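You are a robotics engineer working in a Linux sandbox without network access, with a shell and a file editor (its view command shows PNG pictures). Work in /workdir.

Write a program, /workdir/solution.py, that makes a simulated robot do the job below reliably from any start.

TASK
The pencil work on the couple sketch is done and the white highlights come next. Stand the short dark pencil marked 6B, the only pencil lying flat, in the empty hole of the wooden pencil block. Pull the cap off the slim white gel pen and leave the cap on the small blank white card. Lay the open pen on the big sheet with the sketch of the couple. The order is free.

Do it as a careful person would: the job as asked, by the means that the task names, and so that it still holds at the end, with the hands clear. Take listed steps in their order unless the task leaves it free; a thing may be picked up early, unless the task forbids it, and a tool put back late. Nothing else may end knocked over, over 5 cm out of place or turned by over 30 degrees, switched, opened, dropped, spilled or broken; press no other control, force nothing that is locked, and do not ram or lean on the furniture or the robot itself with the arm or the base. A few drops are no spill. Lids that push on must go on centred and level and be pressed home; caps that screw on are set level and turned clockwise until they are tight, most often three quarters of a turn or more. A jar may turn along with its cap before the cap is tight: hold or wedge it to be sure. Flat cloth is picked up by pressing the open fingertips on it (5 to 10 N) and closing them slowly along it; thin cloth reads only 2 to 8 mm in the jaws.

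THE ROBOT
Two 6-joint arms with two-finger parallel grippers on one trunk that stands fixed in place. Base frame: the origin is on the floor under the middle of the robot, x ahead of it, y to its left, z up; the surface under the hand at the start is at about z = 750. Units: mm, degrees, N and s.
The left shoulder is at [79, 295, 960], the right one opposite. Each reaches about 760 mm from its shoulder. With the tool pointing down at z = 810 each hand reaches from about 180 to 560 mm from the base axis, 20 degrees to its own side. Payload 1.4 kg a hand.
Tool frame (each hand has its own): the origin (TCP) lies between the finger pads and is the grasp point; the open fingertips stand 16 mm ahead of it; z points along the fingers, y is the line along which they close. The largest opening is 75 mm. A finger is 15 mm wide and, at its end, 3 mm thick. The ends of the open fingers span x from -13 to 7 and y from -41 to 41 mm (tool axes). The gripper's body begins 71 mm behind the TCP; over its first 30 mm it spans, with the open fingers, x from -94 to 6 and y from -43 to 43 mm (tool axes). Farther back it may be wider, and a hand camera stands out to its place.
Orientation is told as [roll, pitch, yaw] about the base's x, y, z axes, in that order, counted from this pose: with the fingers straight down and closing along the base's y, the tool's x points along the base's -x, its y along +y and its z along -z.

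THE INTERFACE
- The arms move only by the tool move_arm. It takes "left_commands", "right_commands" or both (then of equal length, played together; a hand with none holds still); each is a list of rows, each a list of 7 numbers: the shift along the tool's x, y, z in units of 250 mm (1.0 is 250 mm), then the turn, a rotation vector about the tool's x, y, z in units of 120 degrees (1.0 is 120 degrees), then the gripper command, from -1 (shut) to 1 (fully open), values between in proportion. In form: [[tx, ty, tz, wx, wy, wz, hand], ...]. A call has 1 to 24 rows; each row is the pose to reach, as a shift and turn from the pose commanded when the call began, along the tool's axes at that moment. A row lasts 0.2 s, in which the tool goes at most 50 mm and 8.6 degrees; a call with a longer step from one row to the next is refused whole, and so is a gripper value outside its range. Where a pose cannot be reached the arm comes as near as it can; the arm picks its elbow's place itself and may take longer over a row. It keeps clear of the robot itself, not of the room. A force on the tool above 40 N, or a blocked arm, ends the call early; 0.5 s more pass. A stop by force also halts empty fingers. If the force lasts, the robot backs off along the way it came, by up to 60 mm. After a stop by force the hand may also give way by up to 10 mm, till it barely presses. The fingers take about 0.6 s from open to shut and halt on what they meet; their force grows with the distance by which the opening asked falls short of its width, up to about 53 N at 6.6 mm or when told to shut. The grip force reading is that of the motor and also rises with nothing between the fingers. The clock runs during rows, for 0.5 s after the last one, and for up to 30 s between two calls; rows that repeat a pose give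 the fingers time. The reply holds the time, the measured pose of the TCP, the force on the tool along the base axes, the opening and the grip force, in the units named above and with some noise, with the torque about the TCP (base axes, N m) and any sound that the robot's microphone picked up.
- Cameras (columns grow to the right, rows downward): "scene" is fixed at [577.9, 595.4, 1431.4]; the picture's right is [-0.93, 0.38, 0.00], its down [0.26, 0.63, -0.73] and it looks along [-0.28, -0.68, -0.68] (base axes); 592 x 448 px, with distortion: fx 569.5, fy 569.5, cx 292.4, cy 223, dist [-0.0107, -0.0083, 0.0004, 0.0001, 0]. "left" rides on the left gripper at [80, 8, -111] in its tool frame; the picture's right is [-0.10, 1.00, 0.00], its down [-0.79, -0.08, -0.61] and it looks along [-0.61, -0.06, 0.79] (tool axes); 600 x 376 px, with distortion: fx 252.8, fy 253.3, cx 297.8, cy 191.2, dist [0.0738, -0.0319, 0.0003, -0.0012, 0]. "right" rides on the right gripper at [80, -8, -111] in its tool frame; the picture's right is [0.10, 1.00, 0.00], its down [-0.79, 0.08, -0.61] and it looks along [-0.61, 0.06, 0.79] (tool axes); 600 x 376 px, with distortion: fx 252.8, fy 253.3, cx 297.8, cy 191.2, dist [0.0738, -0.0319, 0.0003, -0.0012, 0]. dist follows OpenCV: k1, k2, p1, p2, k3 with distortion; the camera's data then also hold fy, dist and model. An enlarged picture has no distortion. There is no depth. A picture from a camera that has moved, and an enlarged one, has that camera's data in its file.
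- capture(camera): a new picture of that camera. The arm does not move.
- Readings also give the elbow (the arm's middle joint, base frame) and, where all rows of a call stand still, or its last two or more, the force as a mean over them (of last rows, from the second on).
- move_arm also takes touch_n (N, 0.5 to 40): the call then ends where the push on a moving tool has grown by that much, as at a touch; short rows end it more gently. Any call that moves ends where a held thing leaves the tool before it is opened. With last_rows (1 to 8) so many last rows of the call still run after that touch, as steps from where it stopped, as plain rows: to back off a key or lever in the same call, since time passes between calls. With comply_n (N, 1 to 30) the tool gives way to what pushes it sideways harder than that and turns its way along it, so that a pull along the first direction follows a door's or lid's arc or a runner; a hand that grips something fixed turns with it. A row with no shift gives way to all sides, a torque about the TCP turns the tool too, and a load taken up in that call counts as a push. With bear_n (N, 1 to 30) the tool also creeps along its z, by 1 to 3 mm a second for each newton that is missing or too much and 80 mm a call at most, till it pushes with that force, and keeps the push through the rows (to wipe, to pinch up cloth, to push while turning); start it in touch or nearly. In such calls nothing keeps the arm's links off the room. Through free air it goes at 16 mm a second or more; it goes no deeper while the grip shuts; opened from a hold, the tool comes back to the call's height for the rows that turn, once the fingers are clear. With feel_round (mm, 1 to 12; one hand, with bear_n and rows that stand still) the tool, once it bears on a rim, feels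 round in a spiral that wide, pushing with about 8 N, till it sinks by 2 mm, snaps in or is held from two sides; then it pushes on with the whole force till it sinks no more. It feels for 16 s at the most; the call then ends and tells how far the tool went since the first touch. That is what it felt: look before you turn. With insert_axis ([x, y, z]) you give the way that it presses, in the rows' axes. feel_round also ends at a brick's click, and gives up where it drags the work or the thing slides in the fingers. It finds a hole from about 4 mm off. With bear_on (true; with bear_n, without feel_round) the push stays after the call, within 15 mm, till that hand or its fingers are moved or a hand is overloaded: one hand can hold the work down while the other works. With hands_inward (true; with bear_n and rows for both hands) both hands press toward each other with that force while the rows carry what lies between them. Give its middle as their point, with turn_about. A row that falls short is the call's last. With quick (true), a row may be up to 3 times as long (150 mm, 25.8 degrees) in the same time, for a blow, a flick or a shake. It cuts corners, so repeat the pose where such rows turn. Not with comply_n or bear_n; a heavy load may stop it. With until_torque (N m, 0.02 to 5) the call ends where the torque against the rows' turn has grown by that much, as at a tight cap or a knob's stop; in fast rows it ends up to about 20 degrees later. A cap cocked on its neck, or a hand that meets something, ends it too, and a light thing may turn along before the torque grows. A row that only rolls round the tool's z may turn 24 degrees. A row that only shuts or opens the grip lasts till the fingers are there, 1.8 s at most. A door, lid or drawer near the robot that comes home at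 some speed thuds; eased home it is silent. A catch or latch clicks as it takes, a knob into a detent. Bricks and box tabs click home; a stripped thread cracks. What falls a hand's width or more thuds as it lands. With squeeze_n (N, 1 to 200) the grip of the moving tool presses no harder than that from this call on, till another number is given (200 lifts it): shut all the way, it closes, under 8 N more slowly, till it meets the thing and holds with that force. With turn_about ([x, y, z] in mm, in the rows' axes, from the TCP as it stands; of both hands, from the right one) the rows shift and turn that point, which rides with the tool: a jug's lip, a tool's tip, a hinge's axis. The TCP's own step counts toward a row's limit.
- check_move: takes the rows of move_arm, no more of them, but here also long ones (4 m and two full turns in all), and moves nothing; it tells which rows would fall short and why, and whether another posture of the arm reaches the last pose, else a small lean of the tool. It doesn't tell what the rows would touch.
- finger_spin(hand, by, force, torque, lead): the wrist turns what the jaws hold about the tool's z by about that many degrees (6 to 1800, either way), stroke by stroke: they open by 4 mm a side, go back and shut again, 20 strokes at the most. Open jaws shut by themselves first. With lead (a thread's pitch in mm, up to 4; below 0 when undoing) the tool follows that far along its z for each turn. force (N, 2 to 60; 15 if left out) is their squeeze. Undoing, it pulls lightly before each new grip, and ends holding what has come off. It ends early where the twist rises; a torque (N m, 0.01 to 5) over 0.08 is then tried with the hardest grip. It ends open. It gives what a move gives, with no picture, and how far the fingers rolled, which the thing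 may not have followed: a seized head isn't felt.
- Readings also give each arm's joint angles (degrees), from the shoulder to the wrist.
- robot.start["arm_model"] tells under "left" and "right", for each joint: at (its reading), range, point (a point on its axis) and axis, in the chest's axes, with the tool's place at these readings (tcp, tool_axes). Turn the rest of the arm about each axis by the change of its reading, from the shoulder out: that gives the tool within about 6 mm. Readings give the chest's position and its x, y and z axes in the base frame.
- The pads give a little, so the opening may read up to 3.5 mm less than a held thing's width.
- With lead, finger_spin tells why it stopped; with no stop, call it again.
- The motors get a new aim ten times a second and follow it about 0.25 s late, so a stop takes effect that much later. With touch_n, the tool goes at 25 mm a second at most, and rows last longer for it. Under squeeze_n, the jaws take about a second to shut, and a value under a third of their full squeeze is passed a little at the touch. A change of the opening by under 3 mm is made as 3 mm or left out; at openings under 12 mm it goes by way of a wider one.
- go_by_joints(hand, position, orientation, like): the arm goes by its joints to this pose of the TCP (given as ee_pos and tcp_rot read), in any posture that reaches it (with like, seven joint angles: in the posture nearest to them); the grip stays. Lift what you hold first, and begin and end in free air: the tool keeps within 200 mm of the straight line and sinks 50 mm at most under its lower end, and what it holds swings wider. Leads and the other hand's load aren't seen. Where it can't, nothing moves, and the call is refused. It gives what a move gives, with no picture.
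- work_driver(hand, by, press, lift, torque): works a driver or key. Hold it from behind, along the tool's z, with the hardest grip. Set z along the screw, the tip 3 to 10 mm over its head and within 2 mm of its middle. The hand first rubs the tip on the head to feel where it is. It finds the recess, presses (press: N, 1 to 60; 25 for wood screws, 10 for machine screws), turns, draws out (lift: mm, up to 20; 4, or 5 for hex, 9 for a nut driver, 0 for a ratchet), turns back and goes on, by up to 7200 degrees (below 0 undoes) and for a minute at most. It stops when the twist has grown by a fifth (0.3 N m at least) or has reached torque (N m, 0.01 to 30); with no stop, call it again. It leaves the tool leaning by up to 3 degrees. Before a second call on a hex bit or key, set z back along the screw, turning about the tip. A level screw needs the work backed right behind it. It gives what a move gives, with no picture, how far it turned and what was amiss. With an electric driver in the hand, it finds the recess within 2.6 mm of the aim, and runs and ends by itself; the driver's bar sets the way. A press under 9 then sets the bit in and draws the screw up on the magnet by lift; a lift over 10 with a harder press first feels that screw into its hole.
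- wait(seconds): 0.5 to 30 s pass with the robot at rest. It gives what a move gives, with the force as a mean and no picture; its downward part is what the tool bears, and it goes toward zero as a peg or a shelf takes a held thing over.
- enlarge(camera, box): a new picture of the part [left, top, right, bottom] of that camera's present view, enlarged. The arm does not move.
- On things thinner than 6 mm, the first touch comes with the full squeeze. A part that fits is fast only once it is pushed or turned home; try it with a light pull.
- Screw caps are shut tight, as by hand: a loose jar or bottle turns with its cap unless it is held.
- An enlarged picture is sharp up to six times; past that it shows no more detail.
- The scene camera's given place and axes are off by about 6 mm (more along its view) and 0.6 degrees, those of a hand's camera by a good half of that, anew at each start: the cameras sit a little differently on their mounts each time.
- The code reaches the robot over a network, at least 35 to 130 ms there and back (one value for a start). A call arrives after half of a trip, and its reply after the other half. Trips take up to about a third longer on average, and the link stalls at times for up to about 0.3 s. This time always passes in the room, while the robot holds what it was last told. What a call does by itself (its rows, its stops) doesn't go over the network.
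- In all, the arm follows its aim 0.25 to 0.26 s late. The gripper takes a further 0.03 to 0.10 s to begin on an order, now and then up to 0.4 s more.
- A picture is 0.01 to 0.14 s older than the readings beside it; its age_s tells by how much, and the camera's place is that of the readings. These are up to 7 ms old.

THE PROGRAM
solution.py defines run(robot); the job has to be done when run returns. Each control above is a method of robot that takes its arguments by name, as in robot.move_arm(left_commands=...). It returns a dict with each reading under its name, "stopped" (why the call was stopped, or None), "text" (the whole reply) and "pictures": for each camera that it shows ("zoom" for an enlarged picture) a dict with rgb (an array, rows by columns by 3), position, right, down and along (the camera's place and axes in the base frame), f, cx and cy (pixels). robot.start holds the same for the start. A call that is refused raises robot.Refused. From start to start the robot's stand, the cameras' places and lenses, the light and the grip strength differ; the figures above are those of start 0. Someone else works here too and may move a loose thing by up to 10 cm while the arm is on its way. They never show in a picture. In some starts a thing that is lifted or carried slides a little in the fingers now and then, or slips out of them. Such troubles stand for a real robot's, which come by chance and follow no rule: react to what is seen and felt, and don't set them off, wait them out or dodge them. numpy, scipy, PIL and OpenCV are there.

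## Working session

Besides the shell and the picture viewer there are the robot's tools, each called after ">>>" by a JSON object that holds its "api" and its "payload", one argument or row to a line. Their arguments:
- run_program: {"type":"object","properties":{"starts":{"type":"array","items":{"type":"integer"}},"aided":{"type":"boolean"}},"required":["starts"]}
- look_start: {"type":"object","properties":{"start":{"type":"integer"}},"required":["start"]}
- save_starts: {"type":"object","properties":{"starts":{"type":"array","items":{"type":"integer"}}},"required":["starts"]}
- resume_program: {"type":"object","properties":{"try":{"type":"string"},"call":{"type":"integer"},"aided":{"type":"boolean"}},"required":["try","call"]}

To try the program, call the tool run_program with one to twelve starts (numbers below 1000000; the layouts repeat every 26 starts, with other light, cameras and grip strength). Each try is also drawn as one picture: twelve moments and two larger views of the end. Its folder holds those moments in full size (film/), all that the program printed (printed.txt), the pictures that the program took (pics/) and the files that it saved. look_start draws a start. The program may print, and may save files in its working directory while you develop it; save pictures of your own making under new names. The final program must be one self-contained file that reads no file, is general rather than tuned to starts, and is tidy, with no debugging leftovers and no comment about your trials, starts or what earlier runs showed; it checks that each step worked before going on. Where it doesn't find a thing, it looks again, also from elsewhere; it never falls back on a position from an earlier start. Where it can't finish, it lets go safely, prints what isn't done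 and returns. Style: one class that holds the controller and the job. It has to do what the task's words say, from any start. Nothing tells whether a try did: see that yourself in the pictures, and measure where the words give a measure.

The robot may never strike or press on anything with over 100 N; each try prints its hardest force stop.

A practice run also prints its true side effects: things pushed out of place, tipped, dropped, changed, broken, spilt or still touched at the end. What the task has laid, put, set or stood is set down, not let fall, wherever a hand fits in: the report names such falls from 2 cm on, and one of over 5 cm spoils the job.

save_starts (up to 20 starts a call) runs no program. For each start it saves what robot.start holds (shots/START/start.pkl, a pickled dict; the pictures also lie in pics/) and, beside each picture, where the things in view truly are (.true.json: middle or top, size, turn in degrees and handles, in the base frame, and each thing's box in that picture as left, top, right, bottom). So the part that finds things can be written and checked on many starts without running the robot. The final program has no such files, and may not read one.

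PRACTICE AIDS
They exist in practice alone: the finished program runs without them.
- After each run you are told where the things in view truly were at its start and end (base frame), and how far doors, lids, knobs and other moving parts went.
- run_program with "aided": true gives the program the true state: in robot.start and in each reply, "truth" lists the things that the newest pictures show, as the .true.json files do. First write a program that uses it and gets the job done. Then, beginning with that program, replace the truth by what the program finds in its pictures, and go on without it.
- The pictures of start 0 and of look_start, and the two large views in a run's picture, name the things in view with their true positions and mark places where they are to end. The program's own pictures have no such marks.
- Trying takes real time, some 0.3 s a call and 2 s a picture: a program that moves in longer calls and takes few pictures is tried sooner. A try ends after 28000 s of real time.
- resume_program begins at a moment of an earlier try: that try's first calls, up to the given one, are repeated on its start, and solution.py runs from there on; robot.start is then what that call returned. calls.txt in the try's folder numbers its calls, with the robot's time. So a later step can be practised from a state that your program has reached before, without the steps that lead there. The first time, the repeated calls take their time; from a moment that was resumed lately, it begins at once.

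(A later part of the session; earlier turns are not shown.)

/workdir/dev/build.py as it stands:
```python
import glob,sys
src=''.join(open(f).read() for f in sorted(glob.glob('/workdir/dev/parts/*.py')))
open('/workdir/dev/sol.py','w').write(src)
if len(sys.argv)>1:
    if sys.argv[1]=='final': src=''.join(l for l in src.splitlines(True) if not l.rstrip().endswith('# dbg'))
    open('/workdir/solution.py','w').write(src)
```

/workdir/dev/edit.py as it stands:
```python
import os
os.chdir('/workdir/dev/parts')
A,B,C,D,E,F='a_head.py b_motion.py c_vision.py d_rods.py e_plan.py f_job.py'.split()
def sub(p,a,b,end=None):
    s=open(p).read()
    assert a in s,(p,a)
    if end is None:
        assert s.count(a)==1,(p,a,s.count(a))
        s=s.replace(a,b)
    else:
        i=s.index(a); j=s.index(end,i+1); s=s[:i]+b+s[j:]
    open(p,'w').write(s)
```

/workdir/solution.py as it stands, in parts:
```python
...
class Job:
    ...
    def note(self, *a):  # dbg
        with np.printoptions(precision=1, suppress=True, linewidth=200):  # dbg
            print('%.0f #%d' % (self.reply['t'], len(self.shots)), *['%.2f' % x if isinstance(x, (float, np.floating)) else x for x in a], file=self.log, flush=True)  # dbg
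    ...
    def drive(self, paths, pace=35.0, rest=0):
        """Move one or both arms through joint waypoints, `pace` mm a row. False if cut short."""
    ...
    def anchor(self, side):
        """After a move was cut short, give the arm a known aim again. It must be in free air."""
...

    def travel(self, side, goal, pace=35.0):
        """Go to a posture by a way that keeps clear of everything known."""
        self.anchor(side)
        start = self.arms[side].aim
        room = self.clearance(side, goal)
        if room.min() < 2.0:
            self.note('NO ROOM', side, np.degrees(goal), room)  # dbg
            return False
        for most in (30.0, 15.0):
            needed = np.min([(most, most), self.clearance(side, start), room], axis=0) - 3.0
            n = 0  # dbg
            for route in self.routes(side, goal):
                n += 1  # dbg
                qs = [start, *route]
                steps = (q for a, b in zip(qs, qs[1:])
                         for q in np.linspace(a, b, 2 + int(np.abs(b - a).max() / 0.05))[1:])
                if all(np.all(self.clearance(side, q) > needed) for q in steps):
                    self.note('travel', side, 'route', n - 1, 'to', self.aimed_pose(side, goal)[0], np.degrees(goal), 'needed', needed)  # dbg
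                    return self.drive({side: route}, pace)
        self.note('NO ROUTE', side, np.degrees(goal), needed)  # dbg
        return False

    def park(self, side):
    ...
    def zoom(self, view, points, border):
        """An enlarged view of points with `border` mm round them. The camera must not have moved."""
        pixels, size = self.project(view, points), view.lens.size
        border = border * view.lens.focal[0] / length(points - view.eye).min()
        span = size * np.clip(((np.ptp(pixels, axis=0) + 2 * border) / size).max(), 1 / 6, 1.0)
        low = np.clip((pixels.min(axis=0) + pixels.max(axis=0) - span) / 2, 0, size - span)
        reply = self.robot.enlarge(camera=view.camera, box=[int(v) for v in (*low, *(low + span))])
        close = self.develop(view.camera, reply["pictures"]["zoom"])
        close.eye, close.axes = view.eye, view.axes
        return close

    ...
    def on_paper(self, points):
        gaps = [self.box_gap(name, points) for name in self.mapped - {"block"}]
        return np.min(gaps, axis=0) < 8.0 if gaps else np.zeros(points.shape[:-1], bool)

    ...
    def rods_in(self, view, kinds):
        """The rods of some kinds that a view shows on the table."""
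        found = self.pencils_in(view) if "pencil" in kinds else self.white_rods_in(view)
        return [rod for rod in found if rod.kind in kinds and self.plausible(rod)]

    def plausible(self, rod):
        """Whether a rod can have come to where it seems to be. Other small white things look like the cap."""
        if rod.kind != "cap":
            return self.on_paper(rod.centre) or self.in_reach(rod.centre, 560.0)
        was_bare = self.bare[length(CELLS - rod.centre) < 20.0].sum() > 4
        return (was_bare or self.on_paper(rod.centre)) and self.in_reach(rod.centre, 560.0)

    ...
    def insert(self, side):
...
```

```bash
cd /workdir && cat dev/parts/f_job*
```

```text
    # ---------------------------------------------------------------- standing the pencil

    @staticmethod
    def upright_pose(held, butt, facing):
        """The pose of a hand that holds the pencil point up, with its yellow end at `butt`."""
        ahead = unit(UP - held.axis * held.axis[2])
        tool = (np.array([facing, np.cross(UP, facing), UP]).T
                @ np.array([ahead, np.cross(held.axis, ahead), held.axis]))
        return butt - tool @ (held.centre - RODS["pencil"][0] / 2 * held.axis), tool

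    def way_in(self, side, held):
        """The best direction in which a hand can bring the pencil between its neighbours, or None."""
        ways = []
        for normal, skew in product((-90.0, 90.0), (0.0, -12.0, 12.0, -24.0, 24.0)):
            facing = heading(self.state[SLOT["block"]][2] + np.radians(normal + skew))
            butts = self.hole() + np.array([22.0 * UP - 65.0 * facing, 10.0 * UP, -(HOLE_DEPTH + 12.0) * UP])
            places, tool = self.upright_pose(held, butts, facing)
            comfort = self.comfort(side, places, tool).min()
            if comfort > 4.0:
                before, over = (self.solve(side, place, tool) for place in places[:2])
                if self.clearance(side, before, PARKED, 7.0)[1] > 10.0:
                    ways.append(Record(facing=facing, before=before, over=over,
                                       score=min(comfort, 18.0) - 0.3 * abs(skew)))
        return max(ways, key=lambda way: way.score, default=None)

    def standing_options(self, rod):
        """The grasps with which a lying pencil can go on into the hole, the best first."""
        scored = []
        for opening, lean, side in product((36.0, 22.0), (-25.0, -21.0), SIDES):
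            grasp = Record(side=side, along=5.0, way=1, lean=lean, opening=opening)
            place, tool = self.grasp_pose(rod, grasp)
            way = self.way_in(side, Record(centre=(rod.centre - place) @ tool, axis=rod.axis @ tool))
            if way:
                scored.append((way.score + opening - lean, (grasp,)))
        return [option for _, option in sorted(scored, key=lambda item: -item[0])]

    def bring_to_hole(self, side, way):
        """Post the other hand's camera and bring the upright pencil over the hole."""
        hole, watcher, broadside = self.hole(), OTHER[side], self.box_frame("block")[1][:, 1]

        def suits(eyes):
            level, rise = unit(eyes * (1, 1, 0)), unit(eyes)[:, 2]
            return np.min([5.0 * (np.abs(level @ broadside) - 0.45), 3.0 * (0.85 - rise), 5.0 * (rise - 0.3),
                           3.0 * (np.abs(np.cross(level, way.facing)[:, 2]) - 0.55),
                           (450.0 - length(eyes)) / 150.0], axis=0)

        self.arms[watcher].grip = 0.0
        q = self.vantage(watcher, hole + np.outer([0.0, 25.0, 50.0], UP), suits, way.over)
        if q is None or not (self.travel(side, way.before, 25.0) and self.travel(watcher, q) and self.holds(side)):
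            return False
        views = self.close_views(side, self.hole()[None])
        pencil = self.carried(side)
        if length(self.hole() - hole) > 20.0 or not any([self.align_on_hole(view, pencil) for view in views]):
            return False
        ray = self.sight_butt(views[0], pencil, 30.0)
        if ray is None:
            return False
        normal = np.cross(ray, np.cross(pencil.axis, ray))
        slide = (views[0].eye - pencil.centre + BUTT * pencil.axis) @ normal / (pencil.axis @ normal)
        self.note('slide', slide)  # dbg
        self.held[side].centre += slide * self.held[side].axis
        pose = self.upright_pose(self.held[side], self.hole() + 16.0 * UP, way.facing)
        return self.glide({side: (pose[0] - 45.0 * way.facing, pose[1])}) and self.glide({side: pose}, 10.0)

    def close_views(self, side, watched):
        """Enlarged views of the pencil and the hole from its own hand, and of `watched` from the other."""
        own = np.vstack([self.rod_points(self.carried(side))[:3], self.hole()])
        views = [self.look(camera) for camera in (side, OTHER[side])]
        return [self.zoom(view, points, 18.0) for view, points in zip(views, (own, watched))]

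    def gauge(self, side):
        """Measure the upright pencil against the hole with both hands' cameras."""
        views = self.close_views(side, np.vstack([self.rod_points(self.carried(side))[:4], self.hole()]))
        pencil = self.carried(side)
        rays = [self.sight_butt(view, pencil, 25.0) for view in views]
        if any(ray is None for ray in rays):
            return False

        def crossing():
            across = [np.eye(3) - np.outer(ray, ray) for ray in rays]
            skins = [view.eye + 0.8 * RODS["pencil"][1] * unit(ray * (1, 1, 0)) for view, ray in zip(views, rays)]
            return np.linalg.solve(sum(across), sum(a @ skin for a, skin in zip(across, skins)))

        old = pencil.centre  # dbg
        pencil.centre = crossing() + BUTT * pencil.axis
        if not any([self.align_on_hole(view, pencil) for view in views]):
            return False
        pencil.axis = self.sight_shaft(views[1], crossing(), pencil.axis, self.pose(side)[1][:, 1])
        pencil.centre = crossing() + BUTT * pencil.axis
        self.hold(self.held[side].grasp, pencil)
        self.note('gauge', pencil.centre - old, 'butt', self.butt_offset(side), 'axis', pencil.axis * 57.3, 'gap', (views[0].eye - views[1].eye) @ unit(np.cross(*rays)))  # dbg
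        self.truth('drawing pencil')  # dbg
        return True

    def butt_offset(self, side):
        return self.rod_points(self.carried(side))[0] - self.hole()

    def steer(self, side, height):
        """Bring the pencil upright, with its end `height` mm over the hole."""
        offset, (place, tool) = self.butt_offset(side), self.aimed_pose(side)
        tilt = np.cross(self.carried(side).axis, UP)
        swing = turn(tilt * (length(tilt) > 0.025))
        lever = self.pose(side)[0] - self.hole() - offset
        return self.glide({side: (place + height * UP - offset + swing @ lever - lever, swing @ tool)}, 8.0)

    def peck(self, side):
        """Centre the pencil just over the hole and push it in. False if it meets the rim."""
        for _ in range(14):
            offset = self.butt_offset(side)
            miss = length(offset[:2])
            if offset[2] < 1.0 or offset[2] < 4.5 and miss < 0.6 or offset[2] < 2.5 and miss < 0.9:
                break
            step = 0.8 * offset * (1, 1, 0) + np.clip(offset[2] - 3.0, -0.7, 4.0) * UP
            if not (self.nudge(side, self.hole(), -step) and self.holds(side)):
                return False
        offset = self.butt_offset(side)
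        self.note('peck', _, offset)  # dbg
        if length(offset[:2]) > 1.6:
            return False
        for step, reached in ((offset[2] + 6.0, -1.3), (5.0, -6.0)):
            if not self.nudge(side, self.hole(), -step * UP) or self.butt_offset(side)[2] > reached:
                self.note('RIM', self.butt_offset(side))  # dbg
                return False
        return True

    def sink(self, side):
        """Lower the pencil inside the hole till it stops. True if it is near the bottom."""
        for _ in range(10):
            before = self.butt_offset(side)[2]
            if before < 1.5 - HOLE_DEPTH or not self.shift([side], -min(9.0, before + HOLE_DEPTH + 2.0) * UP, 5.0):
                break
            self.note('  sink', self.butt_offset(side), self.pose(side)[0] - self.aimed_pose(side)[0], self.reply[side + '_ft_force'], self.carried(side).axis * 57.3)  # dbg
            if self.pose(side)[0][2] - self.aimed_pose(side)[0][2] > 18.0 or not self.holds(side):
                break
        return self.holds(side) and self.butt_offset(side)[2] < 18.0 - HOLE_DEPTH

    def raise_pencil(self, side):
        for _ in range(4):
            if self.holds(side) and self.butt_offset(side)[2] < 9.0:
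                self.shift([side], (15.0 - self.butt_offset(side)[2]) * UP, 8.0)

    def insert(self, side):
        for _ in range(10):
            if not (self.holds(side) and self.gauge(side)):
                return False
            if length(self.butt_offset(side)[:2]) > 5.0 or length(self.carried(side).axis[:2]) > 0.04:
                self.steer(side, 11.0)
            elif self.steer(side, 7.0) and self.holds(side) and self.peck(side) and self.sink(side):
                return True
            self.raise_pencil(side)
        return False

    def pencil_stands(self):
        """Whether a shaft shows in the hole that was empty."""
        votes = 0.0
        for view in chain(map(self.look, SIDES), self.tour()):
            votes += self.vacancies(view)[self.emptiness.argmax()]
            self.note('stands?', self.vacancies(view))  # dbg
            if abs(votes) > 0.25:
                break
        if votes < -0.1:
            self.rods.pop("pencil", None)
        return votes < -0.1

    def stand_pencil(self):
        if "block" not in self.mapped and not self.locate_box("block"):
            return False
        if "pencil" not in self.rods and self.pencil_stands():
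            return True
        rod = self.locate("pencil")
        if rod is None:
            return self.pencil_stands()
        option = self.take(rod, self.standing_options(rod))
        if not option:
            return False
        side = option[0].side
        for _ in range(4):
            way = self.holds(side) and self.way_in(side, self.held[side])
            if not way:
                break
            if self.bring_to_hole(side, way):
                if self.insert(side):
                    self.grip([side], 20.0)
                    self.held[side] = None
                self.shift([side], 8.0 * UP - 40.0 * way.facing, 8.0)
                self.shift([side], 25.0 * UP - 35.0 * way.facing)
                if not self.holds(side):
                    return self.pencil_stands()
            if self.holds(side):
                self.locate_box("block")
        return False

    # ---------------------------------------------------------------- the pen and its cap

    def pull_aims(self, poses, force, needed):
        """Aims that make the hands pull apart, or None if they'd lack room when they spring back.

        The poses are raised as far as it takes to keep that spring clear of the table.
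        """
        rise = 0.0
        for _ in range(3):
            qs = {side: self.solve(side, place + rise * UP, tool) for side, (place, tool) in poses.items()}
            if any(q is None for q in qs.values()):
                return None
            aims = {side: self.strained(side, qs[side], force * unit(poses[side][0] - poses[OTHER[side]][0]))
                    for side in SIDES}
            room = np.min([self.clearance(side, aims[side], PARKED) for side in SIDES], axis=0)
            if room[0] > 8.0:
                break
            rise += 12.0 - room[0]
        return aims if room[1] > needed and all(self.leeway(side, aims[side]) > 0.5 for side in SIDES) else None

    def pulling_poses(self, poses):
        """The hands' poses, shifted together to the nearest place with room for a hard pull."""
        steps = np.arange(-120.0, 121.0, 40.0)
        offsets = sorted(np.array(list(product(steps, steps, (0.0, 40.0)))), key=lambda o: length(o * (1, 1, 3)))
        for (most, needed), offset in product(((36.0, 25.0), (28.0, 14.0), (17.0, 14.0)), offsets):
            shifted = {side: (place + offset, tool) for side, (place, tool) in poses.items()}
            if all(self.pull_aims(shifted, share * most, needed) for share in (0.5, 1.0, 0.0, 0.25, 0.75)):
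                self.note('pull offset', offset, most, needed)  # dbg
                return shifted
        return poses

    def pull_apart(self):
        """Pull ever harder along the pen with both hands. True once they come apart."""
        first = {side: self.aimed_pose(side) for side in SIDES}
        poses = self.pulling_poses(first)
        spans = {side: poses[side][0] - poses[OTHER[side]][0] for side in SIDES}
        for force, pace in PULLS:
            aims = self.pull_aims(poses, force, 8.0)
            if not aims:
                break
            self.drive({side: [aims[side]] for side in SIDES}, pace)
            gap = length(self.pose("left")[0] - self.pose("right")[0]) - length(spans["left"])
            self.note('pull', force, gap, *[(float(self.pose(s)[0][2].round()), self.reply[s + '_ft_force'], self.reply[s + '_wrist_torque'], self.opening(s)) for s in SIDES])  # dbg
            if gap > 32.0:
                self.truth('gel pen', 'pen cap')  # dbg
                for side in SIDES:
                    self.anchor(side)
                self.glide({side: (place + 15.0 * UP + 40.0 * unit(spans[side]), tool)
                            for side, (place, tool) in poses.items()})
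                return True
        self.glide(first, 8.0)
        self.touch_down({side: (place + (self.touch_height(tool) - place[2]) * UP, tool)
                         for side, (place, tool) in first.items()}, 5.0)
        self.let_go(SIDES)
        return False

    def uncap(self):
        if "cap" in self.rods:
            return True
        rod = self.locate("capped pen", "pen")
        if rod and rod.kind == "pen":
            self.rods["cap"] = Record(kind="cap", centre=self.rods.pop("capped pen", rod).centre, axis=rod.axis)
            return True
        option = self.take(rod, [
            (Record(side=side, along=-42.0, way=1, lean=lean, opening=opening),
             Record(side=OTHER[side], along=61.0, way=-1, lean=lean, opening=opening))
            for opening, lean, side in product((36.0, 24.0), (38.0, 30.0), SIDES)])
        if not (option and self.pull_apart() and all([self.holds(side) for side in SIDES])):
            return False
        for grasp, kind in zip(option, ("pen", "cap")):
            held = self.held[grasp.side]
            step = -grasp.way * (RODS[held.kind][0] - RODS[kind][0]) / 2
            held.kind, held.centre, grasp.along = kind, held.centre + step * held.axis, grasp.along - step
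            self.rods[kind] = self.carried(grasp.side)
        del self.rods["capped pen"]
        self.pass_on(option[1].side, "card")
        return True

    def bearers(self, kind, name):
        """The options whose grasp can lay a rod on its paper."""
        return [option for option in self.plain_options() if self.spot_on(name, kind, option[0])]

    def pass_on(self, side, name):
        """Lay a held rod on its paper or else on the table, where a better grasp can take it."""
        held = self.held[side]
        if name not in self.mapped:
            return self.set_aside(side)
        spot = self.spot_on(name, held.kind, held.grasp)
        return self.lay(side, spot, name) if spot else self.set_aside(side, self.bearers(held.kind, name))

    def deliver(self, kind, name):
        """Get the open pen or the cap onto its paper."""
        if "cap" not in self.rods or name not in self.mapped and not self.locate_box(name):
            return False
        for _ in range(8):
            side = next((side for side in SIDES if self.holds(side) and self.held[side].kind == kind), None)
            if side is None:
                rod = self.locate(kind)
                if rod is None or self.box_gap(name, self.rod_points(rod)).max() < -4.0:
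                    return rod is not None
                self.take(rod, self.bearers(kind, name))
            elif not self.pass_on(side, name) and self.holds(side):
                self.locate_box(name)
        return False

    # ---------------------------------------------------------------- the whole job

    def empty_hands(self):
        for _, side in product(range(3), SIDES):
            if self.holds(side):
                self.set_aside(side)

    def truth(self, *names):  # dbg
        if 'truth' not in self.robot.start: return  # dbg
        for t in self.robot.capture(camera='scene').get('truth', []):  # dbg
            if t['name'] in names and (t['name'] != 'drawing pencil' or t['size'][0] < 130):  # dbg
                self.note('TRUTH', t['name'], t.get('centre'), t.get('yaw'), t.get('tilt'))  # dbg
  # dbg
    def attempt(self, action, *arguments):
        try:
            return action(*arguments)
        except (self.robot.Refused, np.linalg.LinAlgError) as error:
            print(f"{action.__name__} was broken off: {error}")
            return False

    def run(self):
        """Do each step that isn't seen to be done, and look at all of them again at the end."""
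        steps = {"stand the pencil in the block": (self.stand_pencil,),
                 "pull the cap off the pen": (self.uncap,),
                 "lay the open pen on the sheet": (self.deliver, "pen", "sheet"),
                 "leave the cap on the card": (self.deliver, "cap", "card")}
        self.attempt(self.survey)
        for _, name in product(range(5), steps):
            if name not in self.checked:
                if self.attempt(*steps[name]):
                    self.checked.add(name)
                else:
                    self.attempt(self.empty_hands)
                self.note('STEP', name, name in self.checked)  # dbg
        for side in SIDES:
            self.attempt(self.park, side)
        for name in steps:
            if name not in self.checked:
                print("Not done:", name)


def run(robot):
    job = Job(robot)
    try:  # dbg
        job.run()  # dbg
    finally:  # dbg
        pickle.dump((job.shots, {k: v for k, v in robot.start.items()}), open('shots.pkl', 'wb'))  # dbg
```

```bash
cd /workdir && cp -r dev/parts dev/parts_v2 && cat dev/brief.sh && ls && ls tries 2>/dev/null | tail -5; grep -n "CUT" -B3 -A3 $(find . -path "*016_start109*" -name log.txt) | cut -c1-400
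```

```text
#!/bin/bash
for d in /workdir/runs/$1*; do echo "== $(basename $d)"; python3 - "$d/log.txt" <<'P'
import sys,re
out=[]
for l in open(sys.argv[1]):
    w=l.split()
    if len(w)<3: continue
    t,n,k=w[:3]
    if k=='STEP': out.append(f"{t}s{n}:{w[3]}={w[-1][0]}")
    elif k=='pull' and w[3]!='offset' and float(w[4])>32: out.append(f"pop@{w[3]}")
    elif k=='peck': out.append('peck')
    elif k=='gauge': out.append('g')
    elif k=='slide' and abs(float(w[3]))>3: out.append('slide'+w[3])
    elif k=='CUT': out.append(f"CUT{n}("+l[l.find('CUT')+4:][:70]+")")
    elif k in('RIM','LOST','NO','NOT','relay','moved?','SLIP','GONE'): out.append(n+' '.join(w[2:6])[:40])
    elif k=='take': out.append('take:'+w[3]+('' if 'side' not in l else '/'+re.search("side='(.)",l).group(1)))
    elif k=='set': out.append('aside'+('=None' if 'None' in l else ''))
print(' '.join(out))
P
done
dev
pics
runs
shots
solution.py
start0
104-89 #30 take capped pen (namespace(side='left', along=-42.0, way=1, lean=38.0, opening=36.0), namespace(side='right', along=61.0, way=-1, lean=38.0, opening=36.0))
105-89 #30 travel left route 0 to [354.4 137.3 812.9] [ 17.2  17.2 126.6  24.2  55.9 -68.4] needed [27. 27.]
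106-92 #30 travel right route 21 to [354.3  34.3 812.9] [ 41.1  30.4 107.2  16.7  61.4 -40.9] needed [27. 27.]
107:95 #30 CUT None ["right hand out of reach, approached as far as the arm can: row 14 (row 14: the arm can't take that pose from this posture; short by 18.0 mm and 4.0 degrees)"]
108-95 #30 STEP pull the cap off the pen False
109-95 #30 STEP lay the open pen on the sheet False
110-95 #30 STEP leave the cap on the card False
```

```bash
cd /workdir && ls runs/016_start109 | head -20; grep -n "" runs/016_start109/calls.txt | sed -n 78,100p | cut -c1-300; cat dev/replay.py
```

```text
calls.txt
film
film.png
log.txt
pics
printed.txt
shots.pkl
solution.py
v001_l.png
v002_r.png
v003_l.png
v004_l.png
v005_r.png
v006_l.png
v007_r.png
v008_l.png
v009_r.png
v010_r.png
v011_r.png
v012_r.png
78:78 80.4 s move_arm
79:79 81.6 s move_arm
80:80 81.7 s capture
81:81 86.5 s move_arm
82:82 89.0 s move_arm
83:83 89.0 s capture
84:84 91.5 s move_arm
85:85 95.4 s move_arm
86:86 96.2 s go_by_joints
87:87 99.6 s move_arm
88:88 104.1 s move_arm
89:89 104.2 s capture
90:90 108.7 s move_arm
91:91 113.6 s move_arm
92:92 116.8 s move_arm
93:93 116.9 s capture
94:94 117.2 s capture
95:95 118.6 s move_arm
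96:96 119.4 s move_arm
97:97 119.5 s capture
98:98 119.8 s capture
99:99 120.8 s move_arm
100:100 121.9 s move_arm
"""load(run) -> job, get(n): view number n (1-based) with the job's state as it was"""
import pickle,glob,sys,os,cv2,numpy as np
sys.path.insert(0,'/workdir/dev')
from sol import *
def load(run):
    d=glob.glob('/workdir/runs/'+run+'*')[0] if not os.path.isdir('/workdir/runs/'+run) else '/workdir/runs/'+run
    shots,start=pickle.load(open(d+'/shots.pkl','rb'))
    job=Job(Record(start=start))
    files=sorted(glob.glob(d+'/v[0-9]*.png'))
    if not files: files=[f for f in sorted(glob.glob(d+'/pics/*.png')) if not f.endswith('000_scene.png')]
    def get(n,reg=True):
        cam,pic,reply,state,spread,mapped,extra=shots[n-1]
        zoom=pic['f']>(262 if cam!='scene' else 1e9) or not np.any(pic.get('dist',[0]))
        base=get(n-1) if zoom else None
        job.reply=reply; job.state=state.copy(); job.spread=spread.copy(); job.mapped=set(mapped)
        ex=pickle.loads(extra); job.rods,job.held=ex[:2]
        if len(ex)>2: job.emptiness,job.bare=ex[2:4]
        v=job.develop(cam,dict(pic,rgb=cv2.imread(files[n-1])[...,::-1].copy()))
        job.shots=[0]*n
        if zoom: v.eye,v.axes=base.eye,base.axes
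        elif cam!='scene' and reg:
            note=job.note; job.note=lambda *a:None; job.register(v); job.note=note
        return v
    job.nshots=len(shots); job.cams=[s[0] for s in shots]
    return job,get
```

```bash
cd /workdir && diff -r dev/parts dev/parts_v2 && echo same && ls runs | tail -3 && sed -n 104,120p runs/016_start109/log.txt | cut -c1-220; grep -n "#44\|#14 \|#18 " runs/016_start116/log.txt | cut -c1-220
```

```text
same
016_start117
016_start118
016_start119
89 #30 take capped pen (namespace(side='left', along=-42.0, way=1, lean=38.0, opening=36.0), namespace(side='right', along=61.0, way=-1, lean=38.0, opening=36.0))
89 #30 travel left route 0 to [354.4 137.3 812.9] [ 17.2  17.2 126.6  24.2  55.9 -68.4] needed [27. 27.]
92 #30 travel right route 21 to [354.3  34.3 812.9] [ 41.1  30.4 107.2  16.7  61.4 -40.9] needed [27. 27.]
95 #30 CUT None ["right hand out of reach, approached as far as the arm can: row 14 (row 14: the arm can't take that pose from this posture; short by 18.0 mm and 4.0 degrees)"]
95 #30 STEP pull the cap off the pen False
95 #30 STEP lay the open pen on the sheet False
95 #30 STEP leave the cap on the card False
96 #30 anchored right [-0.9  0.1 -0.1  0.1 -1.3  0.3]
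96 #30 travel right route 0 to [ 311.9 -371.  1011.1] [-15.  -8. 102.  70.  90.   0.] needed [27. 27.]
100 #30 vantage left [-42.   42.2 274.9] 1.59
100 #30 travel left route 0 to [381.8  90.6 900.8] [ 12.5  24.3 105.1  42.5  53.3  51.9] needed [27. 27.]
104 #31 reg left {'card': 0.39, 'sheet': 0.45, 'block': 0.54} cost 2.17 d [ 0.2  0.5 -1.2]
104 #31   white [ 544.1 -353.6  755.5] 114.76 size 21.93 [13.6 17.5 20.7 19.9 18.2 18.8 18.2 18.4 17.6 18.9 15.9 14.7]
104 #31   white [ 601.6 -356.4  755.5] 162.07 size 103.87 [ 7.5 10.3 16.6 19.  23.9 26.7 26.7 26.4 24.2 17.  10.6  5.9]
104 #31   white [354.9  95.1 755.5] 90.24 size 154.36 [10.8 12.1 13.7 11.5  9.7  9.6  9.5  9.5  9.4  9.3  9.2  9. ]
104 #31   white [ 670.7 -279.8  755.5] 103.78 size 25.95 [ 9.2 16.6 22.6 22.5 22.5 22.3 23.8 23.7 23.6 22.1 21.1 11.6]
104 #31 located capped pen [354.9  95.1 755.5] -89.76
74:81 #14   moved? card 48.10 3.12
75:81 #14   moved? sheet 28.12 6.71
76:81 #14 reg right {'card': 0.61, 'sheet': 0.56} cost 28.12 d [-0.2  0.2  0.3]
82:85 #18   moved? card 54.06 3.39
83:85 #18   moved? sheet 28.39 12.47
84:85 #18 reg right {'card': 0.86, 'sheet': 0.63} cost 28.39 d [-0.2 -0.4 -0.4]
232:248 #44   moved? card 128.38 126.57
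233:248 #44   moved? sheet 128.38 126.40
234:248 #44 reg left {'card': 0.31, 'sheet': 0.79} cost 128.38 d [ 0.5 -0.6 13.1]
235:248 #44   white [537.2 108.4 755.5] 135.82 size 150.98 [15.  20.9 20.5 21.8 20.9 21.9 20.  19.  17.6 18.5 20.8 26.7]
236:248 #44 located pen [537.2 108.4 755.5] 135.82
237:248 #44 take pen (namespace(side='left', along=0.0, way=-1, lean=32.0, opening=36.0),)
238:248 #44 travel left route 0 to [537.2 108.4 812.5] [ 18.6  43.1  84.5  26.9  77.  -21.6] needed [27. 27.]
```

```bash
cd /workdir/dev && cat > /tmp/e.py <<'EOF'
import sys; sys.path.insert(0,'/workdir/dev')
from edit import *
sub(B,'''    def travel(self, side, goal, pace=35.0):
        """Go to a posture by a way that keeps clear of everything known."""
        self.anchor(side)
        start = self.arms[side].aim
''','''    def clear_route(self, side, goal):
        """A way to a posture that keeps clear of everything known, or None."""
        start = self.arms[side].aim
''')
sub(B,'''np.degrees(goal), room)  # dbg
            return False''','''np.degrees(goal), room)  # dbg
            return None''')
sub(B,'''                    return self.drive({side: route}, pace)
        self.note('NO ROUTE', side, np.degrees(goal), needed)  # dbg
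        return False
''','''                    return route
        self.note('NO ROUTE', side, np.degrees(goal), needed)  # dbg
        return None

    def travel(self, side, goal, pace=35.0):
        """Go to a posture, by another way if the arm can't follow the first."""
        for _ in range(3):
            self.anchor(side)
            route = self.clear_route(side, goal)
            if route and self.drive({side: route}, pace):
                return True
            if not route or self.reply["stopped"]:
                break
        return False
''')
sub(D,'''        return [rod for rod in found if rod.kind in kinds and self.plausible(rod)]
''','''        return [rod for rod in found if rod.kind in kinds and self.plausible(rod)
                and (view.boxes or not self.on_paper(rod.centre))]
''')
sub(C,'''        close.eye, close.axes = view.eye, view.axes
''','''        close.eye, close.axes, close.boxes = view.eye, view.axes, view.boxes
''')
EOF
python3 /tmp/e.py && python3 build.py dev && python3 -c "import ast;ast.parse(open('/workdir/solution.py').read())"
```

```text
(no output)
```

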